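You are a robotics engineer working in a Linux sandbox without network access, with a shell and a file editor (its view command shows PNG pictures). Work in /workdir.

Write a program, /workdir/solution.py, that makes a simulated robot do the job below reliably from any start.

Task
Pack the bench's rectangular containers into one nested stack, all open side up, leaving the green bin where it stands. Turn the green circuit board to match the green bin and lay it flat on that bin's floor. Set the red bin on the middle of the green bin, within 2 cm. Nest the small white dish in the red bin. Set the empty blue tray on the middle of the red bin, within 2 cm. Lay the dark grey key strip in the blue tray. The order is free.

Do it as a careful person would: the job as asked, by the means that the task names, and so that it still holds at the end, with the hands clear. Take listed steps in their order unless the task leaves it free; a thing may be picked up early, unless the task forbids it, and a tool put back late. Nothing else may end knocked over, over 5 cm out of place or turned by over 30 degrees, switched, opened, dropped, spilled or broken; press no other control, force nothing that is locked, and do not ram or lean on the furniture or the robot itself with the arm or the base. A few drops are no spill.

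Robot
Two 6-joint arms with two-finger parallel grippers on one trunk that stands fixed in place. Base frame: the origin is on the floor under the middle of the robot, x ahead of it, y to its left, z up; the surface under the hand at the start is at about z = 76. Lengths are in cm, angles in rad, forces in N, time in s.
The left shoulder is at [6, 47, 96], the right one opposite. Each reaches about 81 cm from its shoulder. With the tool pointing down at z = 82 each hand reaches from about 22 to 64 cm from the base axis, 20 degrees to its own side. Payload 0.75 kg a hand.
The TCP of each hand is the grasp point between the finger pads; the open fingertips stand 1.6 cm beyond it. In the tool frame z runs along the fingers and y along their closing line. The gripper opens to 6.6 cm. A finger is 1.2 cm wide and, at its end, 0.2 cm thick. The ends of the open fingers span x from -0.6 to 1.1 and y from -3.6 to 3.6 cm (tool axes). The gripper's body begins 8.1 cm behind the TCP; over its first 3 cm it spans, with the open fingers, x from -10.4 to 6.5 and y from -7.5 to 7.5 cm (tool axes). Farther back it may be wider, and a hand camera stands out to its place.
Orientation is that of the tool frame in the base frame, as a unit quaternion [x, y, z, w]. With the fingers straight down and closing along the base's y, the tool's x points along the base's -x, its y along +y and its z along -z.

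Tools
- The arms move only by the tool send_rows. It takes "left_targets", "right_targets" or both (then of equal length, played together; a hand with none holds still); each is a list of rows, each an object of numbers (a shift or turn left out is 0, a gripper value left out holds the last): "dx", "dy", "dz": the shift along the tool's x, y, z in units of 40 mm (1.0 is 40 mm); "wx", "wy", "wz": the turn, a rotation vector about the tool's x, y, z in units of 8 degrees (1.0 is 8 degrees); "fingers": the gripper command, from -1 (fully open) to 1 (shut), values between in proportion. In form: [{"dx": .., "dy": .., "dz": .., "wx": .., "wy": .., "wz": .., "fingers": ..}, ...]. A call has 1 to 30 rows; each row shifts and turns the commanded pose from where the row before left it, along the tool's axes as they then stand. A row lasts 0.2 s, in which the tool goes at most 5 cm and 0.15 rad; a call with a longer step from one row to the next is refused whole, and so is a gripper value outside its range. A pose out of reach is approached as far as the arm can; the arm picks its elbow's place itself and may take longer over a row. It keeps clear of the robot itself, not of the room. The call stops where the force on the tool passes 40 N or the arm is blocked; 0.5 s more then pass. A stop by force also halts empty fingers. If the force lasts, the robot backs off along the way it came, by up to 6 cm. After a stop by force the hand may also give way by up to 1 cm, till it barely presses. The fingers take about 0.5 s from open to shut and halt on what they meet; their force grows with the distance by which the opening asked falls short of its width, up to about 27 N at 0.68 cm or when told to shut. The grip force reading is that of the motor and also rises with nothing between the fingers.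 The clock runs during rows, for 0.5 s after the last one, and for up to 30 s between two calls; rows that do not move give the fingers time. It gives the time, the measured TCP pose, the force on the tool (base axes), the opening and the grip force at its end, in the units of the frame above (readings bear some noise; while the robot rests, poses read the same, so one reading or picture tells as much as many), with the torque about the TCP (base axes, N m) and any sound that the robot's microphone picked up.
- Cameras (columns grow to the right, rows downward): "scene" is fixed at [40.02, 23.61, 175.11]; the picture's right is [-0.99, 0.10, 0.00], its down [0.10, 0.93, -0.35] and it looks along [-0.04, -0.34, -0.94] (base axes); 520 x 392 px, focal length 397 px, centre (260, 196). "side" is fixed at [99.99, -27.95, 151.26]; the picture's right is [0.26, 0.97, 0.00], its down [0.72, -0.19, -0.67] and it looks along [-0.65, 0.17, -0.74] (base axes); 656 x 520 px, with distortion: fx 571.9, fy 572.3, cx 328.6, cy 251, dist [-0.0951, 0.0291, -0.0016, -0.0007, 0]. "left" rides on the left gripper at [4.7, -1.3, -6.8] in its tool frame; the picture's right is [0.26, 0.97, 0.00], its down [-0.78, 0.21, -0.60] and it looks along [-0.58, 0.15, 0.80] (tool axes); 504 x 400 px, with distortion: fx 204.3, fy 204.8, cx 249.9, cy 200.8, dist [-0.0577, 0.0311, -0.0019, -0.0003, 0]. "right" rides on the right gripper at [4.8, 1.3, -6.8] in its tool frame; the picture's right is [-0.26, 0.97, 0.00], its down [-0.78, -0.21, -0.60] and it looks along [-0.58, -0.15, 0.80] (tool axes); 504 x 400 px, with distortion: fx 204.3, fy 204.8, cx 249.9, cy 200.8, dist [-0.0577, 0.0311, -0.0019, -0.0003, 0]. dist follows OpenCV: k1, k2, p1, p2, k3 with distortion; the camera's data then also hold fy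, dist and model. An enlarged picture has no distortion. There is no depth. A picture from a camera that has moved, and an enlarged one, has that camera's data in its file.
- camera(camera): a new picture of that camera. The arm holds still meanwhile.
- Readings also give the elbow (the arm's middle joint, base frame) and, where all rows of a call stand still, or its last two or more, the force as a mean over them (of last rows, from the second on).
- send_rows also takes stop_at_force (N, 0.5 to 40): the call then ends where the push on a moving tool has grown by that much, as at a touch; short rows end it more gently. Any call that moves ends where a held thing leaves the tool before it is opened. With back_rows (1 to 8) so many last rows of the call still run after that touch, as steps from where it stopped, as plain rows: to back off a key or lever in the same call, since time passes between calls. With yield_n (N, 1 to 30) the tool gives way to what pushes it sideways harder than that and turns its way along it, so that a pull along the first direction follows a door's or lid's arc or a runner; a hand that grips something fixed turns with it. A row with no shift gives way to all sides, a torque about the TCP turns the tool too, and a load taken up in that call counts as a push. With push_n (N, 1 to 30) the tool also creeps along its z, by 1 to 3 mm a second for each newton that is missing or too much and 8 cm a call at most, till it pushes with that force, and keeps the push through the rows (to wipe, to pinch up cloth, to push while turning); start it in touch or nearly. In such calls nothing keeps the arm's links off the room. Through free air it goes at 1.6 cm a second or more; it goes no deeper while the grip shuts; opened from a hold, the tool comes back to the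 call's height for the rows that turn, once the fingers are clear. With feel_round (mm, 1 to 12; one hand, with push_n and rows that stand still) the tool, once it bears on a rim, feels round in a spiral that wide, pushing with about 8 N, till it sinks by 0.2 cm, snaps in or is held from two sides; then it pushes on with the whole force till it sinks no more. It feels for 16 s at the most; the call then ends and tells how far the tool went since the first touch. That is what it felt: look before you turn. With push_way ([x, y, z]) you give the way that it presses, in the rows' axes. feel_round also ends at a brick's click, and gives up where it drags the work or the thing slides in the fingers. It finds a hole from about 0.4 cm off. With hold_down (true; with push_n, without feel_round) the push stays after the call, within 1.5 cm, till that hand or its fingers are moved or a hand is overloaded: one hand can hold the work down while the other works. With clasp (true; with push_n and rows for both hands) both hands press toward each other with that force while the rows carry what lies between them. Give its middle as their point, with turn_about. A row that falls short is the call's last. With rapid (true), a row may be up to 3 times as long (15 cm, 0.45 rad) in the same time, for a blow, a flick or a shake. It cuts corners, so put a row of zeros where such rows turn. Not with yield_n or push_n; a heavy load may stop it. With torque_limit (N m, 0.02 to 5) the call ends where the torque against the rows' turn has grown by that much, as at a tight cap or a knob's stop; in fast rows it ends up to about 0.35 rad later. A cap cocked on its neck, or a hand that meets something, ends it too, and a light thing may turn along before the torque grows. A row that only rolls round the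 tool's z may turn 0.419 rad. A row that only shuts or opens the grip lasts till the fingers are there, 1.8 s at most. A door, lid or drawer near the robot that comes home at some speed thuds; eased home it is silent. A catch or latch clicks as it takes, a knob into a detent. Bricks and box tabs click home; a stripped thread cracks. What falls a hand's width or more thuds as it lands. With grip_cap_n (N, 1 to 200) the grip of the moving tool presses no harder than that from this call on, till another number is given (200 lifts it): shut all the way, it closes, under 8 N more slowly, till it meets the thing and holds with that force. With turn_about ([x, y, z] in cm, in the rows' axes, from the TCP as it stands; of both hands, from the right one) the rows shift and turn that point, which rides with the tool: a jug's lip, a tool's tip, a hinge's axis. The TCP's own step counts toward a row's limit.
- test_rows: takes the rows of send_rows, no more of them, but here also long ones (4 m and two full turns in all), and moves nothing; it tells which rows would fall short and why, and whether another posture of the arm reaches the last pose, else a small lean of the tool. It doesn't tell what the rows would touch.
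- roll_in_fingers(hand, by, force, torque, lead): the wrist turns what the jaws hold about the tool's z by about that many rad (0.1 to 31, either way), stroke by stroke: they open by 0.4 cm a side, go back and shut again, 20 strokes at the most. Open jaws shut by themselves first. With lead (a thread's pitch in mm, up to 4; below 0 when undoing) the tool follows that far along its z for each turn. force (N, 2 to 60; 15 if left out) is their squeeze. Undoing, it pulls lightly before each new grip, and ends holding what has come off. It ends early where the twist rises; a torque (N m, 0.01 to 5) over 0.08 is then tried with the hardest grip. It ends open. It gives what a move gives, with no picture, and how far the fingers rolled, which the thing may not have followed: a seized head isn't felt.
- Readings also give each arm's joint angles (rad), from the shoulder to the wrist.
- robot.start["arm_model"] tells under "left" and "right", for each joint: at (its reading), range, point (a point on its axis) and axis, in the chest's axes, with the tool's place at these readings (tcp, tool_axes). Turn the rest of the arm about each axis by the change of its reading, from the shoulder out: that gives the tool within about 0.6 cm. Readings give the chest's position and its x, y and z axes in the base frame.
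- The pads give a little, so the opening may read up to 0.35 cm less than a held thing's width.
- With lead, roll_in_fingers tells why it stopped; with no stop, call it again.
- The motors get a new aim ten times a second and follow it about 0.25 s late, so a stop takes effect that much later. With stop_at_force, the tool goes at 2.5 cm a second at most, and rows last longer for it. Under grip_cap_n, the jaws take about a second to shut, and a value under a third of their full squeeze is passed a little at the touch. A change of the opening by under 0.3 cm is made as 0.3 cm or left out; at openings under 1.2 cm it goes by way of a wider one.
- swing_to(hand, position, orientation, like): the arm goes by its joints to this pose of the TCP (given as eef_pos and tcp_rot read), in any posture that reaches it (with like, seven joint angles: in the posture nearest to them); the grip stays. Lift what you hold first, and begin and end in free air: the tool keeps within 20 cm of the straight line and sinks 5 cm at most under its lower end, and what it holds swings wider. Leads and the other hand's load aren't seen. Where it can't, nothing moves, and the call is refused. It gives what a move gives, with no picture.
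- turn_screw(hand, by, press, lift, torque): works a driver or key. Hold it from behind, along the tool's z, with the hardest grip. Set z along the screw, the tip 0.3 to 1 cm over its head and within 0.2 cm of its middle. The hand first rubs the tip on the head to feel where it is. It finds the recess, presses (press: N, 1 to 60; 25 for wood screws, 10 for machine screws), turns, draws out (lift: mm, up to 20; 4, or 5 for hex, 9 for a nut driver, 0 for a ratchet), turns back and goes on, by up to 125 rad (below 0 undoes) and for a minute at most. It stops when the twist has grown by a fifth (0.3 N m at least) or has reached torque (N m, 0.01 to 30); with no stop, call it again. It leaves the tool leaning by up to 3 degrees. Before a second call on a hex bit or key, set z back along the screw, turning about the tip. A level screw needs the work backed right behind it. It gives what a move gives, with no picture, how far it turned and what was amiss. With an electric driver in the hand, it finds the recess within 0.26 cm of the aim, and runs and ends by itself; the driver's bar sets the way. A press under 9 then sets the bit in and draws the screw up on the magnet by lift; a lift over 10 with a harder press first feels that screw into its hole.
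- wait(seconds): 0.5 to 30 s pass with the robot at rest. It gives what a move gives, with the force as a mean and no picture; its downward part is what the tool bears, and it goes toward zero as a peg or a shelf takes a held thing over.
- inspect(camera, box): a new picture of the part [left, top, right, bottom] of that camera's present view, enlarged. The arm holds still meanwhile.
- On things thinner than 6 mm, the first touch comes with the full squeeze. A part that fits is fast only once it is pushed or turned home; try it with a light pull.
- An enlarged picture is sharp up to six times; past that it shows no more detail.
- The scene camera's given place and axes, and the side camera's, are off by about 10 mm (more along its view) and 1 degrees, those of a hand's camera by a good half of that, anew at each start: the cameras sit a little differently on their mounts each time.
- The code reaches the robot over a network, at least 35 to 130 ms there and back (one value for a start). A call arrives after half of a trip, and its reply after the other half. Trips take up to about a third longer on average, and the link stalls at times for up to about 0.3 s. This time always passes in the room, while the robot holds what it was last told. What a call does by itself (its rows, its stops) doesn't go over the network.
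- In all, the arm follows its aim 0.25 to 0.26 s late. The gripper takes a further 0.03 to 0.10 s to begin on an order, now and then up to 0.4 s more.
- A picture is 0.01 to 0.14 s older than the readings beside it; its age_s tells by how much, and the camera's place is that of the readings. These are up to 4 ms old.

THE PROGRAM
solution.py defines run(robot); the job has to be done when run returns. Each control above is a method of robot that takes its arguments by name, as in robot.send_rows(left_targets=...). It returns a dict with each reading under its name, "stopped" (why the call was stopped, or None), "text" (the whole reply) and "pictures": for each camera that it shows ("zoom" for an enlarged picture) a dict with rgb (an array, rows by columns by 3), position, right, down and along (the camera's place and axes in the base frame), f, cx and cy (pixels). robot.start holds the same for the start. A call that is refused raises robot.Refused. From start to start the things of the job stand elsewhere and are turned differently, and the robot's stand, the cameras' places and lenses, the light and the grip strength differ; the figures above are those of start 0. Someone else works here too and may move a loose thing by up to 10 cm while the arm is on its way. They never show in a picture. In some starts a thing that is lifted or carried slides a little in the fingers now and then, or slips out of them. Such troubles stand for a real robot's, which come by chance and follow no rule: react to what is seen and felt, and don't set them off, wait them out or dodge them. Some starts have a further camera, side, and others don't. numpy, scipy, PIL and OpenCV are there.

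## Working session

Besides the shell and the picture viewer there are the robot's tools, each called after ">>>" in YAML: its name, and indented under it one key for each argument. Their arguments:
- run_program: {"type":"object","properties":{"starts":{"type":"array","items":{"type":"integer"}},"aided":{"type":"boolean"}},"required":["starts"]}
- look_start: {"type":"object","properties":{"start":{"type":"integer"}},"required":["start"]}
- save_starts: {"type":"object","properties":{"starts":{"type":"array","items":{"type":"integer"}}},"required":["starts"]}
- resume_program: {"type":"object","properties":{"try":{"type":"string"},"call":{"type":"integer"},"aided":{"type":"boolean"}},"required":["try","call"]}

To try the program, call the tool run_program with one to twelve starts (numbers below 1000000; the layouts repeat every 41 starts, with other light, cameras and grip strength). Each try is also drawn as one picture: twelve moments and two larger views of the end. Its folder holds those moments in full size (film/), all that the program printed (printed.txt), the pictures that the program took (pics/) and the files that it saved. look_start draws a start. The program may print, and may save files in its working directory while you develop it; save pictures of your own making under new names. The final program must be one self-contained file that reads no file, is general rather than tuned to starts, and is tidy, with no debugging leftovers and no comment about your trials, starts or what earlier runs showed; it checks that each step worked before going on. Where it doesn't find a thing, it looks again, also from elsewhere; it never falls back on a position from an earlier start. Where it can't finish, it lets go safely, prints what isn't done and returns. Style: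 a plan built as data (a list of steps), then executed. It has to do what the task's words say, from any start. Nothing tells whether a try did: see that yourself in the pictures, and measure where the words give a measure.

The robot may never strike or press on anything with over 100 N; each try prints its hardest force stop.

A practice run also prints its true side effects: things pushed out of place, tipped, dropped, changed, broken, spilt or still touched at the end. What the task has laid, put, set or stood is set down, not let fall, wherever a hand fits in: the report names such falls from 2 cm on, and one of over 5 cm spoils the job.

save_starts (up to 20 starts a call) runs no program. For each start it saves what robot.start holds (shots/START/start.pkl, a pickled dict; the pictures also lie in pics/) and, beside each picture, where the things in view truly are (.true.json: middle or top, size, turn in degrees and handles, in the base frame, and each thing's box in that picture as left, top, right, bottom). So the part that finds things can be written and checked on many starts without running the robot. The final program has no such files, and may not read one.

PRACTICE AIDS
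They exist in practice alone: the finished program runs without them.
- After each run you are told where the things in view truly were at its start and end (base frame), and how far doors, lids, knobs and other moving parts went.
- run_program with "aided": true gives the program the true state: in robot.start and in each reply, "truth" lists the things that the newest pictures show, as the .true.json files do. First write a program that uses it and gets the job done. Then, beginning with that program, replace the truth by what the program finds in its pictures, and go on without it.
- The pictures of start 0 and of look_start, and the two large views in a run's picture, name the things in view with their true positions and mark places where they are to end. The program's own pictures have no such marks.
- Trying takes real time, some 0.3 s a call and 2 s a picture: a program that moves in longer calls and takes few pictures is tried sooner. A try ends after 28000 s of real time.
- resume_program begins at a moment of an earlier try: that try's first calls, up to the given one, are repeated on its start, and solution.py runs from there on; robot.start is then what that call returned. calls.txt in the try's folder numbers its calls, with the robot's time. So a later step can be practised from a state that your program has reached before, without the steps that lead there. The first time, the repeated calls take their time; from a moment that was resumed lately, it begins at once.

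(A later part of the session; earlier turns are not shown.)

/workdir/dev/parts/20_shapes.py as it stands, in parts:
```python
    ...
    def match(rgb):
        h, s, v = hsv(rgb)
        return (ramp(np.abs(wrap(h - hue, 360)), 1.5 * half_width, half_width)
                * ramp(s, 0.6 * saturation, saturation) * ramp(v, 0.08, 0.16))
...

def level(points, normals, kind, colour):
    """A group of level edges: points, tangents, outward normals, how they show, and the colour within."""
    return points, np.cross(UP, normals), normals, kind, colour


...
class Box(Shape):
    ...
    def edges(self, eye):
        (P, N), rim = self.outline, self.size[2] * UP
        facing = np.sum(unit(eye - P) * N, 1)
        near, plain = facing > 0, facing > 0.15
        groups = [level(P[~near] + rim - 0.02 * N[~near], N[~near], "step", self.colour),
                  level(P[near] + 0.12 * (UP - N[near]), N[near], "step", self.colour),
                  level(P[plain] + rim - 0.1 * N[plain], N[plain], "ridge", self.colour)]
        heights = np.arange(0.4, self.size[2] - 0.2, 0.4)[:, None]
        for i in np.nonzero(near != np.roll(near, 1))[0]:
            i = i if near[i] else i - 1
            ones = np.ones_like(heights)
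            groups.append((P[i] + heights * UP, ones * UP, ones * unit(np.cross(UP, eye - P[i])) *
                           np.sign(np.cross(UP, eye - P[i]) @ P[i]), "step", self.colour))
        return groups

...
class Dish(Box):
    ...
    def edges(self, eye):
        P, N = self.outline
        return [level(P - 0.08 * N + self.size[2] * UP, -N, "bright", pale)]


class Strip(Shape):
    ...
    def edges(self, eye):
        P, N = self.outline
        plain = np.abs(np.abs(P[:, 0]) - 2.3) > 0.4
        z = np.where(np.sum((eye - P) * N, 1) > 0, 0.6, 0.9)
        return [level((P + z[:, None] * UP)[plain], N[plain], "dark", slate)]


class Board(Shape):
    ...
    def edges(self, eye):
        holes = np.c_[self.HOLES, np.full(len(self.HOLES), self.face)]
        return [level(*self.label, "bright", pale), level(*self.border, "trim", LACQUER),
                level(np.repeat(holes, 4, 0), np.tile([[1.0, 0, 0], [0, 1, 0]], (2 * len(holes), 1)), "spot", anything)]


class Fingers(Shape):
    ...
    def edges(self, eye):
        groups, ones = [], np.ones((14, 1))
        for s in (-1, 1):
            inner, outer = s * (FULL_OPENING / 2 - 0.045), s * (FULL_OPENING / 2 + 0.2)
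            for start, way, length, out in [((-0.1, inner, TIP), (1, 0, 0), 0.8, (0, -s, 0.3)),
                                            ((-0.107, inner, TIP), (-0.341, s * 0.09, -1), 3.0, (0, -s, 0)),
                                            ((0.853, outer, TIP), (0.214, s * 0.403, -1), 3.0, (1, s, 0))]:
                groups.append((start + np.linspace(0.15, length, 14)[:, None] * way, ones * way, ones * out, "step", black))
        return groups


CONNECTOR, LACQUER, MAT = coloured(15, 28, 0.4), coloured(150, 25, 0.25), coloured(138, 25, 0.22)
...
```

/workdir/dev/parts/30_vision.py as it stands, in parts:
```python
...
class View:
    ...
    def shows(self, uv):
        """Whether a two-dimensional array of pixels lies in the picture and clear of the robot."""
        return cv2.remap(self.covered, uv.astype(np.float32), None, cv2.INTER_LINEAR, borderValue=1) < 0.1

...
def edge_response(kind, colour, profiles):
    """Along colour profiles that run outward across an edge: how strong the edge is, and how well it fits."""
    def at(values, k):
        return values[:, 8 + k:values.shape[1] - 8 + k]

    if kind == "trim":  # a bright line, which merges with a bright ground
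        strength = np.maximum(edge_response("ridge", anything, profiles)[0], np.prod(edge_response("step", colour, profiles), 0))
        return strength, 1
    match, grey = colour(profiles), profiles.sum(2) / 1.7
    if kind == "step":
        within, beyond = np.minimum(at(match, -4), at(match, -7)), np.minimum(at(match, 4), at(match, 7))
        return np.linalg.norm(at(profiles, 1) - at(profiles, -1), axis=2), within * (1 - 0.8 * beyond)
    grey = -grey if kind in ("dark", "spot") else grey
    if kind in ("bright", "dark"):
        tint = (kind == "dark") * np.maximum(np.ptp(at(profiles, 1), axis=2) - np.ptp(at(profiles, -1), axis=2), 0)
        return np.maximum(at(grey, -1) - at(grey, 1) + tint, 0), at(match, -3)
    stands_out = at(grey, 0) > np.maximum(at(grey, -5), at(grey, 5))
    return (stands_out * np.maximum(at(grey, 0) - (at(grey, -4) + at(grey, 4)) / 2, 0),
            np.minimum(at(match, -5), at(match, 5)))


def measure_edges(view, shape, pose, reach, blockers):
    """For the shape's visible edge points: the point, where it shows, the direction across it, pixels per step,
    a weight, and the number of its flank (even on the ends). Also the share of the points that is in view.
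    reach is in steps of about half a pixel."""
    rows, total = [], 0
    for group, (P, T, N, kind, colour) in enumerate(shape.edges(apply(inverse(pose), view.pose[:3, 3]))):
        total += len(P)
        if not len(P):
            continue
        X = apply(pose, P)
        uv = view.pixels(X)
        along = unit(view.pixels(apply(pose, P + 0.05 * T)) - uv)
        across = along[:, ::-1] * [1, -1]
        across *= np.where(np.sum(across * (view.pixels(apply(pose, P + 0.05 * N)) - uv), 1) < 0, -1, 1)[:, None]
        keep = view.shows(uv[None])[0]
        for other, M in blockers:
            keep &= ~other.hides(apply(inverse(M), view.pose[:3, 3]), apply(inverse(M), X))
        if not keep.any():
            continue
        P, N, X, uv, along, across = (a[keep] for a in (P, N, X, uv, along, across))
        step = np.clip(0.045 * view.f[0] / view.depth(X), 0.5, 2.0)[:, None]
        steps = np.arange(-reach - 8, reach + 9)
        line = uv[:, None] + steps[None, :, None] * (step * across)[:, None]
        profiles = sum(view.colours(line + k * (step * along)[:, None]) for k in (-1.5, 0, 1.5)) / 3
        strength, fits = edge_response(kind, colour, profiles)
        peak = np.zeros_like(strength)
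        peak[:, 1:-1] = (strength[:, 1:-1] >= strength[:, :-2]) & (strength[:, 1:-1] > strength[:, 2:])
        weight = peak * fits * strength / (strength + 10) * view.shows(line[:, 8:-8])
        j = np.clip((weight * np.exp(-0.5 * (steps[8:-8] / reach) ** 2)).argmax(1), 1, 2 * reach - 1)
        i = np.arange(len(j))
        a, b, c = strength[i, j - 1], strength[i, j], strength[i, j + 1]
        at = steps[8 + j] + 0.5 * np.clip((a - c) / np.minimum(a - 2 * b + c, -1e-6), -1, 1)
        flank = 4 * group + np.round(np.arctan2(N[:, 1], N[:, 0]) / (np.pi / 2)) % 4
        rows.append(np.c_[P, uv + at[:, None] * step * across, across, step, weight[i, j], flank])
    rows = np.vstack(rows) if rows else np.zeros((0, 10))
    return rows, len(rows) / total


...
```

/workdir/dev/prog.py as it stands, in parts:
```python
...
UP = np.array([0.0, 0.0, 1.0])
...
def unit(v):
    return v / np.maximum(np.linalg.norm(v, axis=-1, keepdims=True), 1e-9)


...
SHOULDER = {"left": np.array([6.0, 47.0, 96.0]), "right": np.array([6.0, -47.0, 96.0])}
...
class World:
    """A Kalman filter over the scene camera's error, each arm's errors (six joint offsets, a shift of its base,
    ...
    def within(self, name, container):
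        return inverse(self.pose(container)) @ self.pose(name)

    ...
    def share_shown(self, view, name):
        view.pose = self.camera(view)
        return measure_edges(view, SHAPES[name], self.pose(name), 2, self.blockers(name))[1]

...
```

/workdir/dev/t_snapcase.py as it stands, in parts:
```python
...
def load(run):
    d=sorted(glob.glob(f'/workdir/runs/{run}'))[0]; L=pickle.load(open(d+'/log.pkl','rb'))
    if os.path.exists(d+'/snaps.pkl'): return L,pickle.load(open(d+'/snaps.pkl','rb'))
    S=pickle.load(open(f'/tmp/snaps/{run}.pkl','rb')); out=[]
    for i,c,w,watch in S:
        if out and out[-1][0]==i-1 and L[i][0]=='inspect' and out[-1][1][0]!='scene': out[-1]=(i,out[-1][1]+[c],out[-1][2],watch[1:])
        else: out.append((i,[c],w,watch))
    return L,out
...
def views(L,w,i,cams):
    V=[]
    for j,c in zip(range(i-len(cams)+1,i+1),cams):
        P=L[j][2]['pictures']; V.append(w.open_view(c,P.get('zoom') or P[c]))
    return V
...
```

View /workdir/viz/t.png

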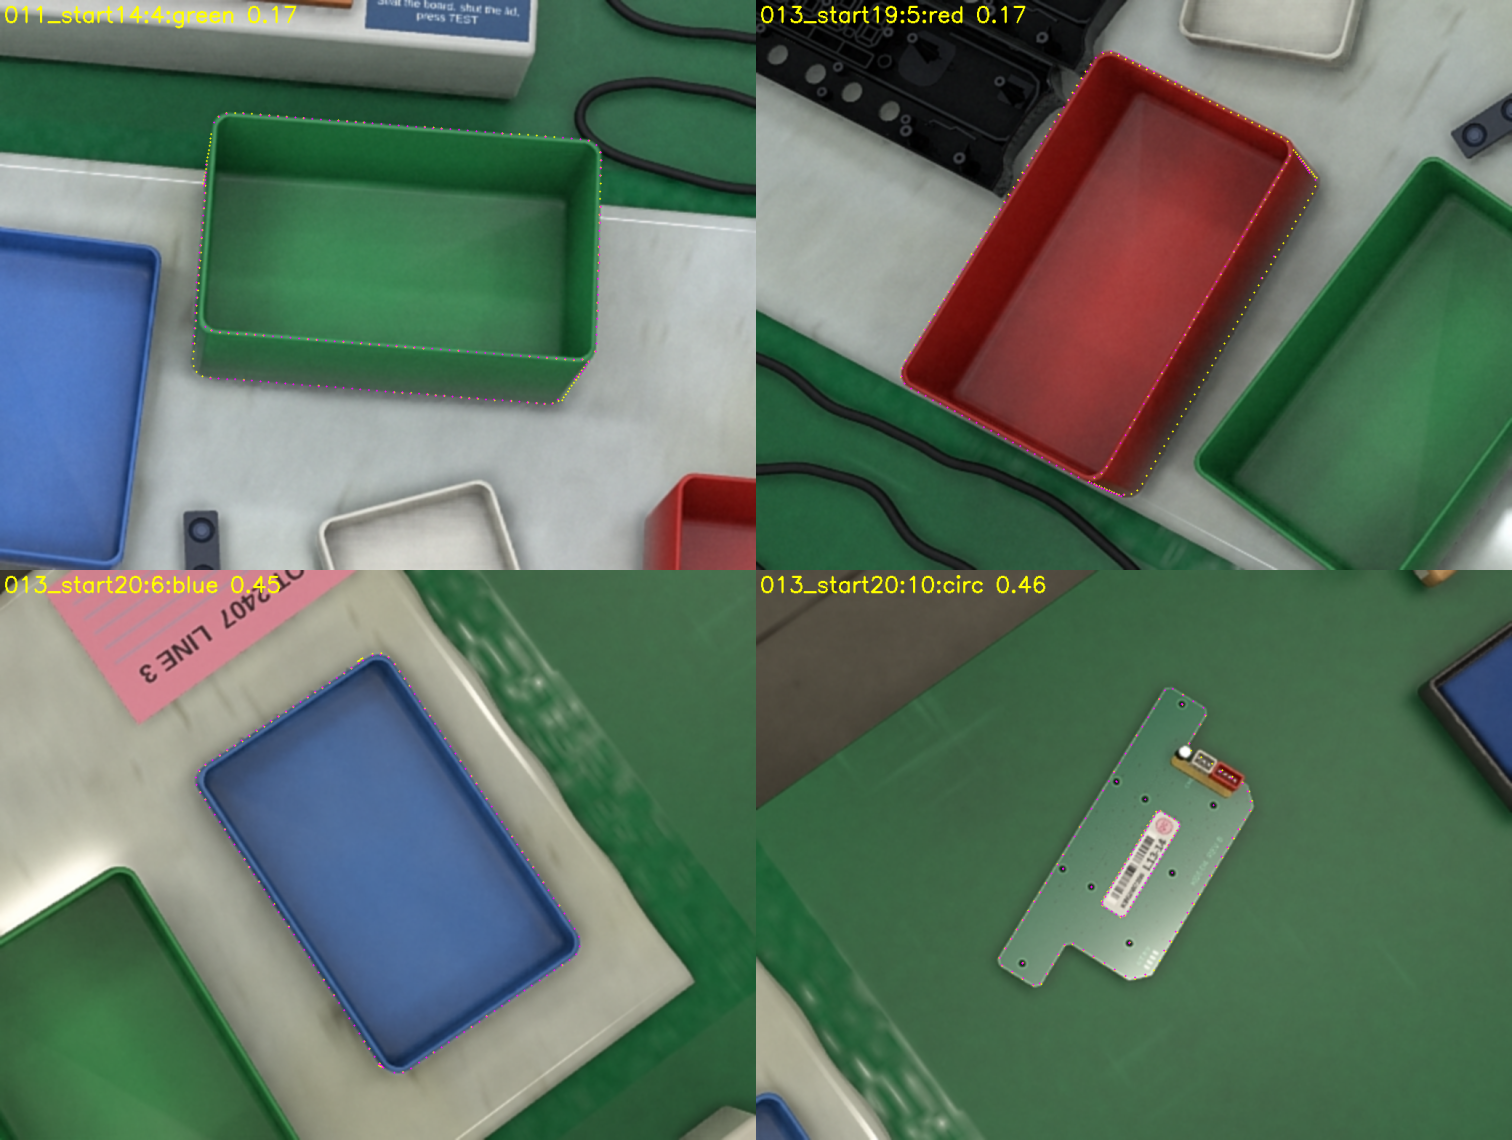

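```bash
cd /workdir/dev; cp prog.py prog_old.py; python - <<'EOF'
def sub(path, old, new):
    s=open(path).read(); assert s.count(old)==1, (path, old, s.count(old))
    open(path,'w').write(s.replace(old,new))
S='parts/20_shapes.py'; V='parts/30_vision.py'
sub(S,'''def level(points, normals, kind, colour):
    """A group of level edges: points, tangents, outward normals, how they show, and the colour within."""
    return points, np.cross(UP, normals), normals, kind, colour
''','''def level(points, normals, **looks):
    """A group of level edges: points, tangents, outward normals, and the ways they may show with the colour within."""
    return points, np.cross(UP, normals), normals, looks
''')
sub(S,'''level(P[~near] + rim - 0.02 * N[~near], N[~near], "step", self.colour)''','''level(P[~near] + rim - 0.03 * N[~near], N[~near], step=self.colour, ridge=self.colour)''')
sub(S,'''N[near], "step", self.colour)''','''N[near], step=self.colour)''')
sub(S,'''N[plain], "ridge", self.colour)''','''N[plain], ridge=self.colour)''')
sub(S,'''            ones = np.ones_like(heights)
            groups.append((P[i] + heights * UP, ones * UP, ones * unit(np.cross(UP, eye - P[i])) *
                           np.sign(np.cross(UP, eye - P[i]) @ P[i]), "step", self.colour))
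''','''            ones, aside = np.ones_like(heights), unit(np.cross(UP, eye - P[i]))
            groups.append((P[i] + heights * UP, ones * UP, ones * aside * np.sign(aside @ P[i]), {"step": self.colour}))
''')
sub(S,'-N, "bright", pale)','-N, bright=pale)')
sub(S,'N[plain], "dark", slate)','N[plain], dark=slate)')
sub(S,'level(*self.label, "bright", pale), level(*self.border, "trim", LACQUER)','level(*self.label, bright=pale), level(*self.border, ridge=anything, step=LACQUER)')
sub(S,'"spot", anything)','spot=anything)')
sub(S,'ones * out, "step", black))','ones * out, {"step": black}))')
sub(V,'''    if kind == "trim":  # a bright line, which merges with a bright ground
        strength = np.maximum(edge_response("ridge", anything, profiles)[0], np.prod(edge_response("step", colour, profiles), 0))
        return strength, 1
''','')
sub(V,'''def measure_edges(''','''def best_edge(kind, colour, profiles, shown):
    """For each profile: the merit of its best edge, which favours the middle, that edge's place and its weight."""
    strength, fits = edge_response(kind, colour, profiles)
    reach, peak = strength.shape[1] // 2, np.zeros_like(strength)
    peak[:, 1:-1] = (strength[:, 1:-1] >= strength[:, :-2]) & (strength[:, 1:-1] > strength[:, 2:])
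    weight = peak * fits * shown * strength / (strength + 10)
    merit = weight * np.exp(-0.5 * np.linspace(-1, 1, 2 * reach + 1) ** 2)
    i, j = np.arange(len(merit)), np.clip(merit.argmax(1), 1, 2 * reach - 1)
    a, b, c = strength[i, j - 1], strength[i, j], strength[i, j + 1]
    return merit[i, j], j - reach + 0.5 * np.clip((a - c) / np.minimum(a - 2 * b + c, -1e-6), -1, 1), weight[i, j]


def measure_edges(''')
sub(V,"(P, T, N, kind, colour)","(P, T, N, looks)")
s=open(V).read()
a=s.index("        strength, fits = edge_response(kind, colour, profiles)\n        peak = np"); b=s.index("        flank = 4 * group")
s=s[:a]+'''        edges = np.array([best_edge(kind, colour, profiles, view.shows(line[:, 8:-8])) for kind, colour in looks.items()])
        _, at, weight = edges[edges[:, 0].argmax(0), :, np.arange(len(P))].T
'''+s[b:]
s=s.replace("across, step, weight[i, j], flank]","across, step, weight, flank]")
s=s.replace('''        steps = np.arange(-reach - 8, reach + 9)
        line = uv[:, None] + steps[None, :, None] * (step * across)[:, None]
''','''        line = uv[:, None] + np.arange(-reach - 8, reach + 9)[:, None] * (step * across)[:, None]
''')
open(V,'w').write(s)
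EOF
./build.sh
cat > t_sup2.py <<'EOF'
from t_snapcase import *
import prog_old, collections
acc=collections.defaultdict(list)
for run in sys.argv[1:]:
    L,S=load(run)
    for i,cams,d,watch in S[::2]:
        for M in (prog_old,prog):
            w=M.World.__new__(M.World); w.__dict__.update(copy.deepcopy(d))
            for v in views(L,w,i,cams):
                for n in w.known:
                    if n.split()[0] in ('green','red','blue','circuit') and w.share_shown(v,n)>.35 and w.bearer[n] not in SHOULDER:
                        m=w.match(v,n,False); acc[n,v.camera=='scene',M.__name__].append((m.support,m.surprise))
for k in sorted(acc): a=np.array(acc[k]); print(k,len(a),np.percentile(a[:,0],[5,25,50,75]),np.percentile(a[:,1],[50,90]))
EOF
export OMP_NUM_THREADS=1 OPENBLAS_NUM_THREADS=1; python t_sup2.py 013_start6 013_start8 013_start12 013_start15 013_start17 013_start19
```

```text
('blue tray', False, 'prog') 39 [0.39 0.52 0.62 0.65] [0.6  2.47]
('blue tray', False, 'prog_old') 39 [0.38 0.51 0.62 0.64] [0.7  2.63]
('blue tray', True, 'prog') 43 [0.31 0.52 0.61 0.68] [0.2  0.86]
('blue tray', True, 'prog_old') 43 [0.29 0.53 0.61 0.7 ] [0.21 0.76]
('circuit board', False, 'prog') 32 [0.59 0.67 0.72 0.76] [0.37 0.82]
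('circuit board', False, 'prog_old') 32 [0.59 0.68 0.72 0.76] [0.38 0.81]
('circuit board', True, 'prog') 23 [0.36 0.45 0.62 0.7 ] [0.07 0.38]
('circuit board', True, 'prog_old') 23 [0.37 0.46 0.62 0.71] [0.07 0.38]
('green bin', False, 'prog') 16 [0.39 0.5  0.57 0.63] [0.64 2.83]
('green bin', False, 'prog_old') 16 [0.26 0.45 0.54 0.6 ] [0.59 2.72]
('green bin', True, 'prog') 46 [0.12 0.29 0.51 0.64] [0.13 0.36]
('green bin', True, 'prog_old') 46 [0.12 0.29 0.49 0.65] [0.12 0.33]
('red bin', False, 'prog') 18 [0.43 0.69 0.8  0.83] [0.63 1.41]
('red bin', False, 'prog_old') 18 [0.43 0.67 0.8  0.83] [0.58 1.39]
('red bin', True, 'prog') 36 [0.42 0.53 0.64 0.72] [0.16 0.47]
('red bin', True, 'prog_old') 36 [0.44 0.54 0.64 0.73] [0.16 0.44]
```

```bash
cd /workdir/dev; ls; ls parts; wc -l parts/*; cat build.sh; cat ../solution.py
```

```text
__pycache__
build.sh
colors.py
dbg.py
kin0.py
old
parts
parts_v1
parts_v2
prog.py
prog_old.py
rect.py
replay.py
show.py
sol_dev.py
spy.py
t_bias.py
t_cal.py
t_collect.py
t_conn.py
t_ekf.py
t_err.py
t_f1.py
t_f2.py
t_fing.py
t_fing2.py
t_first.py
t_fric.py
t_fric2.py
t_glare.py
t_model.py
t_p2.py
t_plan.py
t_r1.py
t_rep2.py
t_rep3.py
t_scene.py
t_slide.py
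t_snap.py
t_snapcase.py
t_steps.py
t_sup.py
t_sup2.py
t_tl.py
t_weak.py
vis0.py
10_geometry.py
20_shapes.py
30_vision.py
40_world.py
50_arm.py
60_planner.py
70_job.py
  125 parts/10_geometry.py
  176 parts/20_shapes.py
  182 parts/30_vision.py
  335 parts/40_world.py
  107 parts/50_arm.py
  271 parts/60_planner.py
  300 parts/70_job.py
 1496 total
#!/bin/bash
cat /workdir/dev/parts/*.py > /workdir/dev/prog.py
import sys; sys.path.insert(0,'/workdir/dev')
from spy import *
import traceback
install()
def run(robot):
    robot=Spy(robot); out=sys.stdout; sys.stdout=open('debug.txt','w',buffering=1)
    try: prog.run(robot)
    except Exception: traceback.print_exc(file=sys.stdout)
    finally:
        sys.stdout=out; save(robot)
        L=open('debug.txt').read().splitlines()
        print('; '.join(l[:110] for l in L if l.startswith(('While','NOT','Trace','Note')) or 'STOP' in l)[:700] or 'clean')
```

```bash
cd /workdir/dev; cat parts/10_geometry* parts/20_shapes* 
```

```text
import copy
import itertools
from collections import Counter, namedtuple

import cv2
import numpy as np
from scipy.spatial.transform import Rotation

# ---------------------------------------------------------------- geometry (cm, rad)

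UP = np.array([0.0, 0.0, 1.0])
DEG = np.pi / 180


def turn(axis, angle):
    """Rotation matrices about a coordinate axis, for one angle or an array of them."""
    c, s = np.cos(angle), np.sin(angle)
    i, j = (axis + 1) % 3, (axis + 2) % 3
    R = np.zeros(np.shape(angle) + (3, 3))
    R[..., axis, axis] = 1
    R[..., i, i], R[..., i, j], R[..., j, i], R[..., j, j] = c, -s, s, c
    return R


def frame(R=np.eye(3), p=(0, 0, 0)):
    M = np.eye(4)
    M[:3, :3], M[:3, 3] = R, p
    return M


def flat(p, yaw=0.0):
    return frame(turn(2, yaw), p)


def inverse(M):
    return frame(M[:3, :3].T, -M[:3, :3].T @ M[:3, 3])


def apply(M, points):
    return points @ M[:3, :3].T + M[:3, 3]


def nudge(M, d):
    """M shifted by d[:3] and turned about its own origin by the rotation vector d[3:]."""
    return frame(Rotation.from_rotvec(d[3:]).as_matrix() @ M[:3, :3], M[:3, 3] + d[:3])


def offset(A, B):
    """The nudge that takes B to A."""
    return np.r_[A[:3, 3] - B[:3, 3], Rotation.from_matrix(A[:3, :3] @ B[:3, :3].T).as_rotvec()]


def agree(A, B, distance, degrees):
    d = offset(A, B)
    return np.linalg.norm(d[:3]) < distance and np.linalg.norm(d[3:]) < degrees * DEG


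def shifted(M, d):
    return frame(M[:3, :3], M[:3, 3] + d)


def yaw_of(M):
    return np.arctan2(M[..., 1, 0], M[..., 0, 0])


def wrap(angle, period=2 * np.pi):
    return (angle + period / 2) % period - period / 2


def unit(v):
    return v / np.maximum(np.linalg.norm(v, axis=-1, keepdims=True), 1e-9)


def ramp(x, zero, one):
    return np.clip((x - zero) / (one - zero), 0, 1)


def grid(*axes):
    return np.stack(np.meshgrid(*axes, indexing="ij"), -1).reshape(-1, len(axes)).astype(float)


# ---------------------------------------------------------------- the arms' build

SHOULDER = {"left": np.array([6.0, 47.0, 96.0]), "right": np.array([6.0, -47.0, 96.0])}
OTHER = {"left": "right", "right": "left"}
UPPER_ARM, FOREARM, HAND, ELBOW_OFFSET = 30.594, 30.0, 19.98, 0.1974
FULL_OPENING = 6.6
TIP = 1.6
PAD = np.array([0.37, 0.0, TIP])  # the middle of the fingertips, in the tool frame


def skeleton(side, q):
    """Elbow, wrist and tool pose at the joint angles q."""
    waist = turn(2, q[0])
    elbow = SHOULDER[side] + waist @ turn(1, q[1] + ELBOW_OFFSET)[:, 2] * UPPER_ARM
    forearm = waist @ turn(1, q[1] + q[2])
    wrist = elbow + forearm[:, 2] * FOREARM
    R = forearm @ turn(2, q[3]) @ turn(1, q[4]) @ turn(2, q[5])
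    return elbow, wrist, frame(R, wrist + R[:, 2] * HAND)


def forward(side, q):
    return skeleton(side, q)[2]


def joints_for(side, M):
    """Joint angles for one tool pose or an array of them; out of reach the elbow comes out straight."""
    R = M[..., :3, :3]
    w = M[..., :3, 3] - HAND * R[..., 2] - SHOULDER[side]
    waist, out = np.arctan2(w[..., 1], w[..., 0]), np.hypot(w[..., 0], w[..., 1])
    cosine = (out ** 2 + w[..., 2] ** 2 - UPPER_ARM ** 2 - FOREARM ** 2) / (2 * UPPER_ARM * FOREARM)
    bend = np.arccos(np.clip(cosine, -1, 1))
    lift = np.arctan2(out, w[..., 2]) - np.arctan2(FOREARM * np.sin(bend), UPPER_ARM + FOREARM * np.cos(bend))
    W = np.swapaxes(turn(2, waist) @ turn(1, lift + bend), -1, -2) @ R
    return np.stack([waist, lift - ELBOW_OFFSET, bend + ELBOW_OFFSET, np.arctan2(W[..., 1, 2], W[..., 0, 2]),
                     np.arccos(np.clip(W[..., 2, 2], -1, 1)), np.arctan2(W[..., 2, 1], -W[..., 2, 0])], -1)


def finger_corners(sign, opening, heights):
    """Corners of one finger's cross-sections at these heights above its tip, in the tool frame."""
    h = np.asarray(heights, float)
    back, front = -0.1 - 0.42 * h, 0.85 + 0.22 * h + 0.25 * np.maximum(h - 4.5, 0)
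    inner, outer = opening / 2 + 0.06 * h, opening / 2 + np.minimum(0.2 + 0.42 * h, 3.0)
    return np.concatenate([np.c_[x, sign * y, TIP - h] for x in (back, front) for y in (inner, outer)])


# ---------------------------------------------------------------- what the things look like


def hsv(rgb):
    out = cv2.cvtColor(np.ascontiguousarray(rgb, np.float32) / 255, cv2.COLOR_RGB2HSV)
    return out[..., 0], out[..., 1], out[..., 2]


def coloured(hue, half_width, saturation):
    def match(rgb):
        h, s, v = hsv(rgb)
        return (ramp(np.abs(wrap(h - hue, 360)), 1.5 * half_width, half_width)
                * ramp(s, 0.6 * saturation, saturation) * ramp(v, 0.08, 0.16))
    return match


def pale(rgb):
    _, s, v = hsv(rgb)
    return ramp(s, 0.42, 0.28) * ramp(v, 0.25, 0.42)


def slate(rgb):
    _, s, v = hsv(rgb)
    return ramp(v, 0.62, 0.48) * ramp(v, 0.08, 0.14) * ramp(s, 0.62, 0.48) * ramp(rgb[..., 2] - rgb[..., :2].max(-1), -8, 3)


def black(rgb):
    return ramp(rgb.max(-1), 85, 60) * ramp(np.ptp(rgb, axis=-1), 32, 20)


def anything(rgb):
    return np.ones(rgb.shape[:-1], np.float32)


def polygon(corners, z, step=0.4):
    """Points along a counter-clockwise outline, with their outward normals."""
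    corners = np.c_[corners, np.full(len(corners), z)]
    points, normals = [], []
    for a, b in zip(corners, np.roll(corners, -1, 0)):
        n = max(1, round(np.linalg.norm(b - a) / step))
        points += [a + (b - a) * (i + 0.5) / n for i in range(n)]
        normals += [unit(np.cross(b - a, UP))] * n
    return np.array(points), np.array(normals)


def rounded(length, width, radius, z):
    arcs = [np.array([sx * (length / 2 - radius), sy * (width / 2 - radius)]) + radius * np.array([np.cos(a), np.sin(a)])
            for k, (sx, sy) in enumerate([(1, 1), (-1, 1), (-1, -1), (1, -1)])
            for a in (k + np.linspace(0, 1, 4)) * np.pi / 2]
    return polygon(arcs, z)


def level(points, normals, **looks):
    """A group of level edges: points, tangents, outward normals, and the ways they may show with the colour within."""
    return points, np.cross(UP, normals), normals, looks


def patch(x0, x1, y0, y1, step=0.3):
    return grid(np.arange(x0, x1 + 1e-6, step), np.arange(y0, y1 + 1e-6, step), [0])


class Shape:
    """A thing in its own frame: x along its length, the origin under its middle.

    outline and patches (points, colour, weight) make the template that is searched for at the height
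    face; edges() gives what is then fitted.
    """
    period = np.pi
    wall = None

    def hides(self, eye, points):
        return np.zeros(len(points), bool)


class Box(Shape):
    wall, floor = 0.2, 0.4

    def __init__(self, size, colour):
        self.size, self.colour, self.face = np.array(size), colour, size[2]
        self.outline = P, N = rounded(size[0], size[1], 0.8, 0)
        self.patches = [(np.r_[P - 0.6 * N, 0.5 * P], colour, 0.6), (P + 0.8 * N, colour, -0.4)]

    def edges(self, eye):
        (P, N), rim = self.outline, self.size[2] * UP
        facing = np.sum(unit(eye - P) * N, 1)
        near, plain = facing > 0, facing > 0.15
        groups = [level(P[~near] + rim - 0.03 * N[~near], N[~near], step=self.colour, ridge=self.colour),
                  level(P[near] + 0.12 * (UP - N[near]), N[near], step=self.colour),
                  level(P[plain] + rim - 0.1 * N[plain], N[plain], ridge=self.colour)]
        heights = np.arange(0.4, self.size[2] - 0.2, 0.4)[:, None]
        for i in np.nonzero(near != np.roll(near, 1))[0]:
            i = i if near[i] else i - 1
            ones, aside = np.ones_like(heights), unit(np.cross(UP, eye - P[i]))
            groups.append((P[i] + heights * UP, ones * UP, ones * aside * np.sign(aside @ P[i]), {"step": self.colour}))
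        return groups

    def hides(self, eye, points):
        """Which points lie behind a wall or the floor, as seen from eye."""
        half, ray = self.size * [0.5, 0.5, 1], points - eye
        ray = np.where(np.abs(ray) < 1e-9, 1e-9, ray)
        a, b = (half * [-1, -1, 0] + 0.5 * UP - eye) / ray, (half - eye) / ray
        enter, leave = np.minimum(a, b), np.maximum(a, b).min(1)
        first = np.where(enter.argmax(1) == 2, leave, enter.max(1))
        return (enter.max(1) < leave) & (first > 0) & (first < 1 - 0.3 / np.linalg.norm(ray, axis=1))


class Dish(Box):
    """Pale on a pale mat: it shows by its bright rim against its shaded inside."""

    def __init__(self, size):
        super().__init__(size, pale)
        P, N = self.outline
        self.outline = P - 0.15 * N, N
        self.patches = [(np.r_[P - 0.6 * N, 0.5 * P], pale, 1.0)]

    def edges(self, eye):
        P, N = self.outline
        return [level(P - 0.08 * N + self.size[2] * UP, -N, bright=pale)]


class Strip(Shape):
    size, face = np.array([13.1, 1.6, 0.9]), 0.85

    def __init__(self):
        self.outline = P, N = polygon(np.array([(1, 1), (-1, 1), (-1, -1), (1, -1)]) * self.size[:2] / 2, 0, 0.3)
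        self.patches = [(patch(-6.3, 6.3, -0.45, 0.45), slate, 0.7), (P + 0.6 * N, slate, -0.7)]

    def edges(self, eye):
        P, N = self.outline
        plain = np.abs(np.abs(P[:, 0]) - 2.3) > 0.4
        z = np.where(np.sum((eye - P) * N, 1) > 0, 0.6, 0.9)
        return [level((P + z[:, None] * UP)[plain], N[plain], dark=slate)]


class Board(Shape):
    size, face, period = np.array([14.8, 5.9, 1.1]), 0.52, 2 * np.pi
    CORNERS = [(7.4, 2.95), (-7.4, 2.95), (-7.4, 0.85), (-4.88, 0.85), (-4.88, -2.3), (-4.2, -2.95), (4.75, -2.95),
               (5.4, -2.3), (5.4, 0.85), (7.4, 0.85)]
    LABEL = [(2.32, 0.5), (-2.71, 0.5), (-2.71, -0.68), (2.32, -0.68)]
    HOLES = [(-6.8, 1.98), (7.0, 1.98), (-2.25, 2.63), (2.4, 2.63), (-2.25, 1.18), (2.4, 1.18), (-3.49, -1.46),
             (0.22, -1.46), (3.81, -1.46)]

    def __init__(self):
        self.border, self.label = polygon(self.CORNERS, self.face, 0.5), polygon(self.LABEL, self.face, 0.25)
        self.outline = tuple(np.r_[a, b] for a, b in zip(self.border, self.label))
        self.patches = [(patch(-2.5, 2.1, -0.4, 0.2), pale, 0.6), (self.label[0] + 0.7 * self.label[1], pale, -0.6),
                        (patch(4.5, 5.4, -1.7, -0.5), CONNECTOR, 0.6), (patch(-4, 3.5, -2.4, 2.4), CONNECTOR, -0.6),
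                        (grid([2.8, 5, 7.2], [-3.6, 1.8], [0]), CONNECTOR, -0.9),
                        (self.border[0] - 0.6 * self.border[1], LACQUER, 0.4)]

    def edges(self, eye):
        holes = np.c_[self.HOLES, np.full(len(self.HOLES), self.face)]
        return [level(*self.label, bright=pale), level(*self.border, ridge=anything, step=LACQUER),
                level(np.repeat(holes, 4, 0), np.tile([[1.0, 0, 0], [0, 1, 0]], (2 * len(holes), 1)), spot=anything)]


class Fingers(Shape):
    """The outline of the wide open fingers' ends, in the tool frame."""

    def edges(self, eye):
        groups, ones = [], np.ones((14, 1))
        for s in (-1, 1):
            inner, outer = s * (FULL_OPENING / 2 - 0.045), s * (FULL_OPENING / 2 + 0.2)
            for start, way, length, out in [((-0.1, inner, TIP), (1, 0, 0), 0.8, (0, -s, 0.3)),
                                            ((-0.107, inner, TIP), (-0.341, s * 0.09, -1), 3.0, (0, -s, 0)),
                                            ((0.853, outer, TIP), (0.214, s * 0.403, -1), 3.0, (1, s, 0))]:
                groups.append((start + np.linspace(0.15, length, 14)[:, None] * way, ones * way, ones * out, {"step": black}))
        return groups


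CONNECTOR, LACQUER, MAT = coloured(15, 28, 0.4), coloured(150, 25, 0.25), coloured(138, 25, 0.22)
SHAPES = {"green bin": Box((18, 11, 6), coloured(135, 22, 0.3)), "red bin": Box((18, 11, 6), coloured(0, 18, 0.4)),
          "blue tray": Box((16, 10.5, 2.2), coloured(217, 14, 0.33)), "white dish": Dish((8.5, 6, 1.8)),
          "key strip": Strip(), "circuit board": Board()}
```

```bash
cd /workdir/dev; cat parts/30_vision*
```

```text
# ---------------------------------------------------------------- finding things in a picture


class View:
    """A picture with its camera; pose is where the camera is believed to be, covered what the robot hides."""

    def __init__(self, camera, picture):
        self.camera = camera
        axes = Rotation.from_matrix(np.c_[picture["right"], picture["down"], picture["along"]]).as_matrix()
        self.read = self.pose = frame(axes, picture["position"])
        self.rgb = cv2.GaussianBlur(picture["rgb"].astype(np.float32), (0, 0), 0.6)
        self.f = np.array([picture["f"], picture.get("fy", picture["f"])])
        self.centre = np.array([picture["cx"], picture["cy"]]) - 0.5
        self.dist = picture.get("dist", np.zeros(5))
        self.size = np.array(self.rgb.shape[1::-1])
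        self.covered = np.zeros(self.rgb.shape[:2], np.float32)

    def depth(self, points):
        return np.maximum((points - self.pose[:3, 3]) @ self.pose[:3, 2], 1e-3)

    def pixels(self, points):
        xy = np.clip((points - self.pose[:3, 3]) @ self.pose[:3, :2] / self.depth(points)[..., None], -2.5, 2.5)
        x, y = xy[..., 0], xy[..., 1]
        (k1, k2, p1, p2), r2 = self.dist[:4], x * x + y * y
        g = 1 + k1 * r2 + k2 * r2 * r2
        return np.stack([x * g + 2 * p1 * x * y + p2 * (r2 + 2 * x * x),
                         y * g + p1 * (r2 + 2 * y * y) + 2 * p2 * x * y], -1) * self.f + self.centre

    def colours(self, uv):
        return cv2.remap(self.rgb, uv.astype(np.float32), None, cv2.INTER_LINEAR, borderMode=cv2.BORDER_REPLICATE)

    def shows(self, uv):
        """Whether a two-dimensional array of pixels lies in the picture and clear of the robot."""
        return cv2.remap(self.covered, uv.astype(np.float32), None, cv2.INTER_LINEAR, borderValue=1) < 0.1

    def cover(self, points, margin):
        """Marks the hull of these points, widened by margin pixels, as hidden."""
        points = points[self.depth(points) > 0.5]
        if len(points) > 2:
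            hull = cv2.convexHull(self.pixels(points).round().astype(np.int32))
            cv2.fillConvexPoly(self.covered, hull, 1)
            cv2.polylines(self.covered, [hull], True, 1, 2 * margin + 1)


def search(view, shape, guess, span, swing, count):
    """The count best (score, pose) within span (x, y) and swing of guess, in the plane of guess."""
    fine, cell = 0.1, 0.3
    radius = int(np.hypot(*shape.size[:2]) / 2 / cell) + 5
    cells = np.ceil(np.array(span) / cell).astype(int)
    xs, ys = [np.arange(-3 * (n + radius) - 1, 3 * (n + radius) + 2) * fine for n in cells]
    uv = view.pixels(apply(guess, grid(xs, ys, [shape.face]))).reshape(len(xs), len(ys), 2)
    rgb = view.colours(uv)
    shown = cv2.erode(view.shows(uv).astype(np.float32), np.ones((5, 5)))

    gx, gy = (cv2.Sobel(rgb, cv2.CV_32F, *order, scale=1 / 8) for order in ((0, 1), (1, 0)))
    xx, yy, xy = (gx * gx).sum(2), (gy * gy).sum(2), (gx * gy).sum(2)
    energy = xx + yy + 3.0 ** 2
    colours = list(dict.fromkeys(colour for _, colour, _ in shape.patches))
    maps = np.dstack([(xx - yy) / energy, 2 * xy / energy] + [colour(rgb) for colour in colours]) * shown[..., None]
    maps = np.ascontiguousarray(cv2.GaussianBlur(maps.astype(np.float32), (0, 0), 1.8)[1::3, 1::3])

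    step = 0.45 / np.hypot(*shape.size[:2]) * 2
    yaws = np.arange(-np.ceil(min(swing, shape.period / 2) / step), np.ceil(min(swing, shape.period / 2) / step) + 1) * step
    scores = []
    for yaw in yaws:
        R = turn(2, yaw)
        template = np.zeros((2 * radius + 1, 2 * radius + 1, maps.shape[2]), np.float32)
        P, N = (a @ R.T for a in shape.outline)
        layers = [(P, 0, N[:, 0] ** 2 - N[:, 1] ** 2), (P, 1, 2 * N[:, 0] * N[:, 1])]
        layers += [(points @ R.T, 2 + colours.index(colour), weight) for points, colour, weight in shape.patches]
        for points, channel, weight in layers:
            i, j = (np.round(points[:, :2] / cell).astype(int) + radius).T
            np.add.at(template[..., channel], (i, j), weight / len(points))
        scores.append(cv2.matchTemplate(maps, template, cv2.TM_CCORR))
    scores, found = np.array(scores), []
    for _ in range(count):
        k, i, j = np.unravel_index(scores.argmax(), scores.shape)
        found.append((scores[k, i, j], guess @ flat([(i - cells[0]) * cell, (j - cells[1]) * cell, 0], yaws[k])))
        scores[np.abs(wrap(yaws - yaws[k], shape.period)) < 0.3, max(i - 5, 0):i + 6, max(j - 5, 0):j + 6] = -1
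    return found


def edge_response(kind, colour, profiles):
    """Along colour profiles that run outward across an edge: how strong the edge is, and how well it fits."""
    def at(values, k):
        return values[:, 8 + k:values.shape[1] - 8 + k]

    match, grey = colour(profiles), profiles.sum(2) / 1.7
    if kind == "step":
        within, beyond = np.minimum(at(match, -4), at(match, -7)), np.minimum(at(match, 4), at(match, 7))
        return np.linalg.norm(at(profiles, 1) - at(profiles, -1), axis=2), within * (1 - 0.8 * beyond)
    grey = -grey if kind in ("dark", "spot") else grey
    if kind in ("bright", "dark"):
        tint = (kind == "dark") * np.maximum(np.ptp(at(profiles, 1), axis=2) - np.ptp(at(profiles, -1), axis=2), 0)
        return np.maximum(at(grey, -1) - at(grey, 1) + tint, 0), at(match, -3)
    stands_out = at(grey, 0) > np.maximum(at(grey, -5), at(grey, 5))
    return (stands_out * np.maximum(at(grey, 0) - (at(grey, -4) + at(grey, 4)) / 2, 0),
            np.minimum(at(match, -5), at(match, 5)))


def best_edge(kind, colour, profiles, shown):
    """For each profile: the merit of its best edge, which favours the middle, that edge's place and its weight."""
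    strength, fits = edge_response(kind, colour, profiles)
    reach, peak = strength.shape[1] // 2, np.zeros_like(strength)
    peak[:, 1:-1] = (strength[:, 1:-1] >= strength[:, :-2]) & (strength[:, 1:-1] > strength[:, 2:])
    weight = peak * fits * shown * strength / (strength + 10)
    merit = weight * np.exp(-0.5 * np.linspace(-1, 1, 2 * reach + 1) ** 2)
    i, j = np.arange(len(merit)), np.clip(merit.argmax(1), 1, 2 * reach - 1)
    a, b, c = strength[i, j - 1], strength[i, j], strength[i, j + 1]
    return merit[i, j], j - reach + 0.5 * np.clip((a - c) / np.minimum(a - 2 * b + c, -1e-6), -1, 1), weight[i, j]


def measure_edges(view, shape, pose, reach, blockers):
    """For the shape's visible edge points: the point, where it shows, the direction across it, pixels per step,
    a weight, and the number of its flank (even on the ends). Also the share of the points that is in view.
    reach is in steps of about half a pixel."""
    rows, total = [], 0
    for group, (P, T, N, looks) in enumerate(shape.edges(apply(inverse(pose), view.pose[:3, 3]))):
        total += len(P)
        if not len(P):
            continue
        X = apply(pose, P)
        uv = view.pixels(X)
        along = unit(view.pixels(apply(pose, P + 0.05 * T)) - uv)
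        across = along[:, ::-1] * [1, -1]
        across *= np.where(np.sum(across * (view.pixels(apply(pose, P + 0.05 * N)) - uv), 1) < 0, -1, 1)[:, None]
        keep = view.shows(uv[None])[0]
        for other, M in blockers:
            keep &= ~other.hides(apply(inverse(M), view.pose[:3, 3]), apply(inverse(M), X))
        if not keep.any():
            continue
        P, N, X, uv, along, across = (a[keep] for a in (P, N, X, uv, along, across))
        step = np.clip(0.045 * view.f[0] / view.depth(X), 0.5, 2.0)[:, None]
        line = uv[:, None] + np.arange(-reach - 8, reach + 9)[:, None] * (step * across)[:, None]
        profiles = sum(view.colours(line + k * (step * along)[:, None]) for k in (-1.5, 0, 1.5)) / 3
        edges = np.array([best_edge(kind, colour, profiles, view.shows(line[:, 8:-8])) for kind, colour in looks.items()])
        _, at, weight = edges[edges[:, 0].argmax(0), :, np.arange(len(P))].T
        flank = 4 * group + np.round(np.arctan2(N[:, 1], N[:, 0]) / (np.pi / 2)) % 4
        rows.append(np.c_[P, uv + at[:, None] * step * across, across, step, weight, flank])
    rows = np.vstack(rows) if rows else np.zeros((0, 10))
    return rows, len(rows) / total


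class Match:
    """The pose that fits a shape's edges best, starting from start and held to prior by its covariance.

    support is high where the ends and the sides that are in view are found, proof only if enough of both is in view;
    surprise tells how far prior was off, and a match that is too surprising has neither.
    """

    def __init__(self, view, shape, start, prior, covariance, blockers=(), reaches=(14, 9, 6, 4)):
        pose, stiffness = start, np.linalg.inv(covariance)
        self.information = np.zeros((6, 6))
        for reach in reaches:
            rows, self.visible = measure_edges(view, shape, pose, reach, blockers)
            if len(rows) < 8:
                self.support = self.proof = 0.0
                break
            P, seen, across, step, weight = rows[:, :3], rows[:, 3:5], rows[:, 5:7], rows[:, 7], rows[:, 8]
            flanks = rows[:, 9] == np.unique(rows[:, 9])[:, None]
            for cut in np.maximum(reach * np.array([1.0, 0.8, 0.6, 0.45]), 2.5):
                X = apply(pose, P)
                uv = view.pixels(X)
                miss = np.sum((seen - uv) * across, 1) / step
                G = np.stack([np.sum((view.pixels(X + 0.01 * e) - uv) * across, 1) / step / 0.01 for e in np.eye(3)], 1)
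                J = np.c_[G, np.cross(X - pose[:3, 3], G)]
                w = weight * np.clip(1 - (miss / cut) ** 2, 0, 1) ** 2
                shared = flanks * w  # blur and shadows shift all points of a flank alike
                weighted = 0.25 * (J.T * w - (shared @ J).T @ (shared / (shared.sum(1, keepdims=True) + 4)))
                self.information = weighted @ J
                pull = weighted @ miss - stiffness @ offset(pose, prior)
                pose = nudge(pose, np.linalg.solve(self.information + stiffness, pull))
            ends = rows[:, 9] % 2 == 0
            self.support = np.sqrt(np.prod([(w[k].sum() + 4 * w.mean()) / (k.sum() + 4) for k in (ends, ~ends)]))
            self.proof = np.sqrt(np.prod([w[k].sum() / max(k.sum(), 0.09 * len(w) / self.visible) for k in (ends, ~ends)]))
            self.rows, self.weights = rows, w
        self.pose = pose
        self.surprise = offset(pose, prior) @ stiffness @ offset(pose, prior)
        if self.surprise > 30:
            self.support = self.proof = 0.0
```

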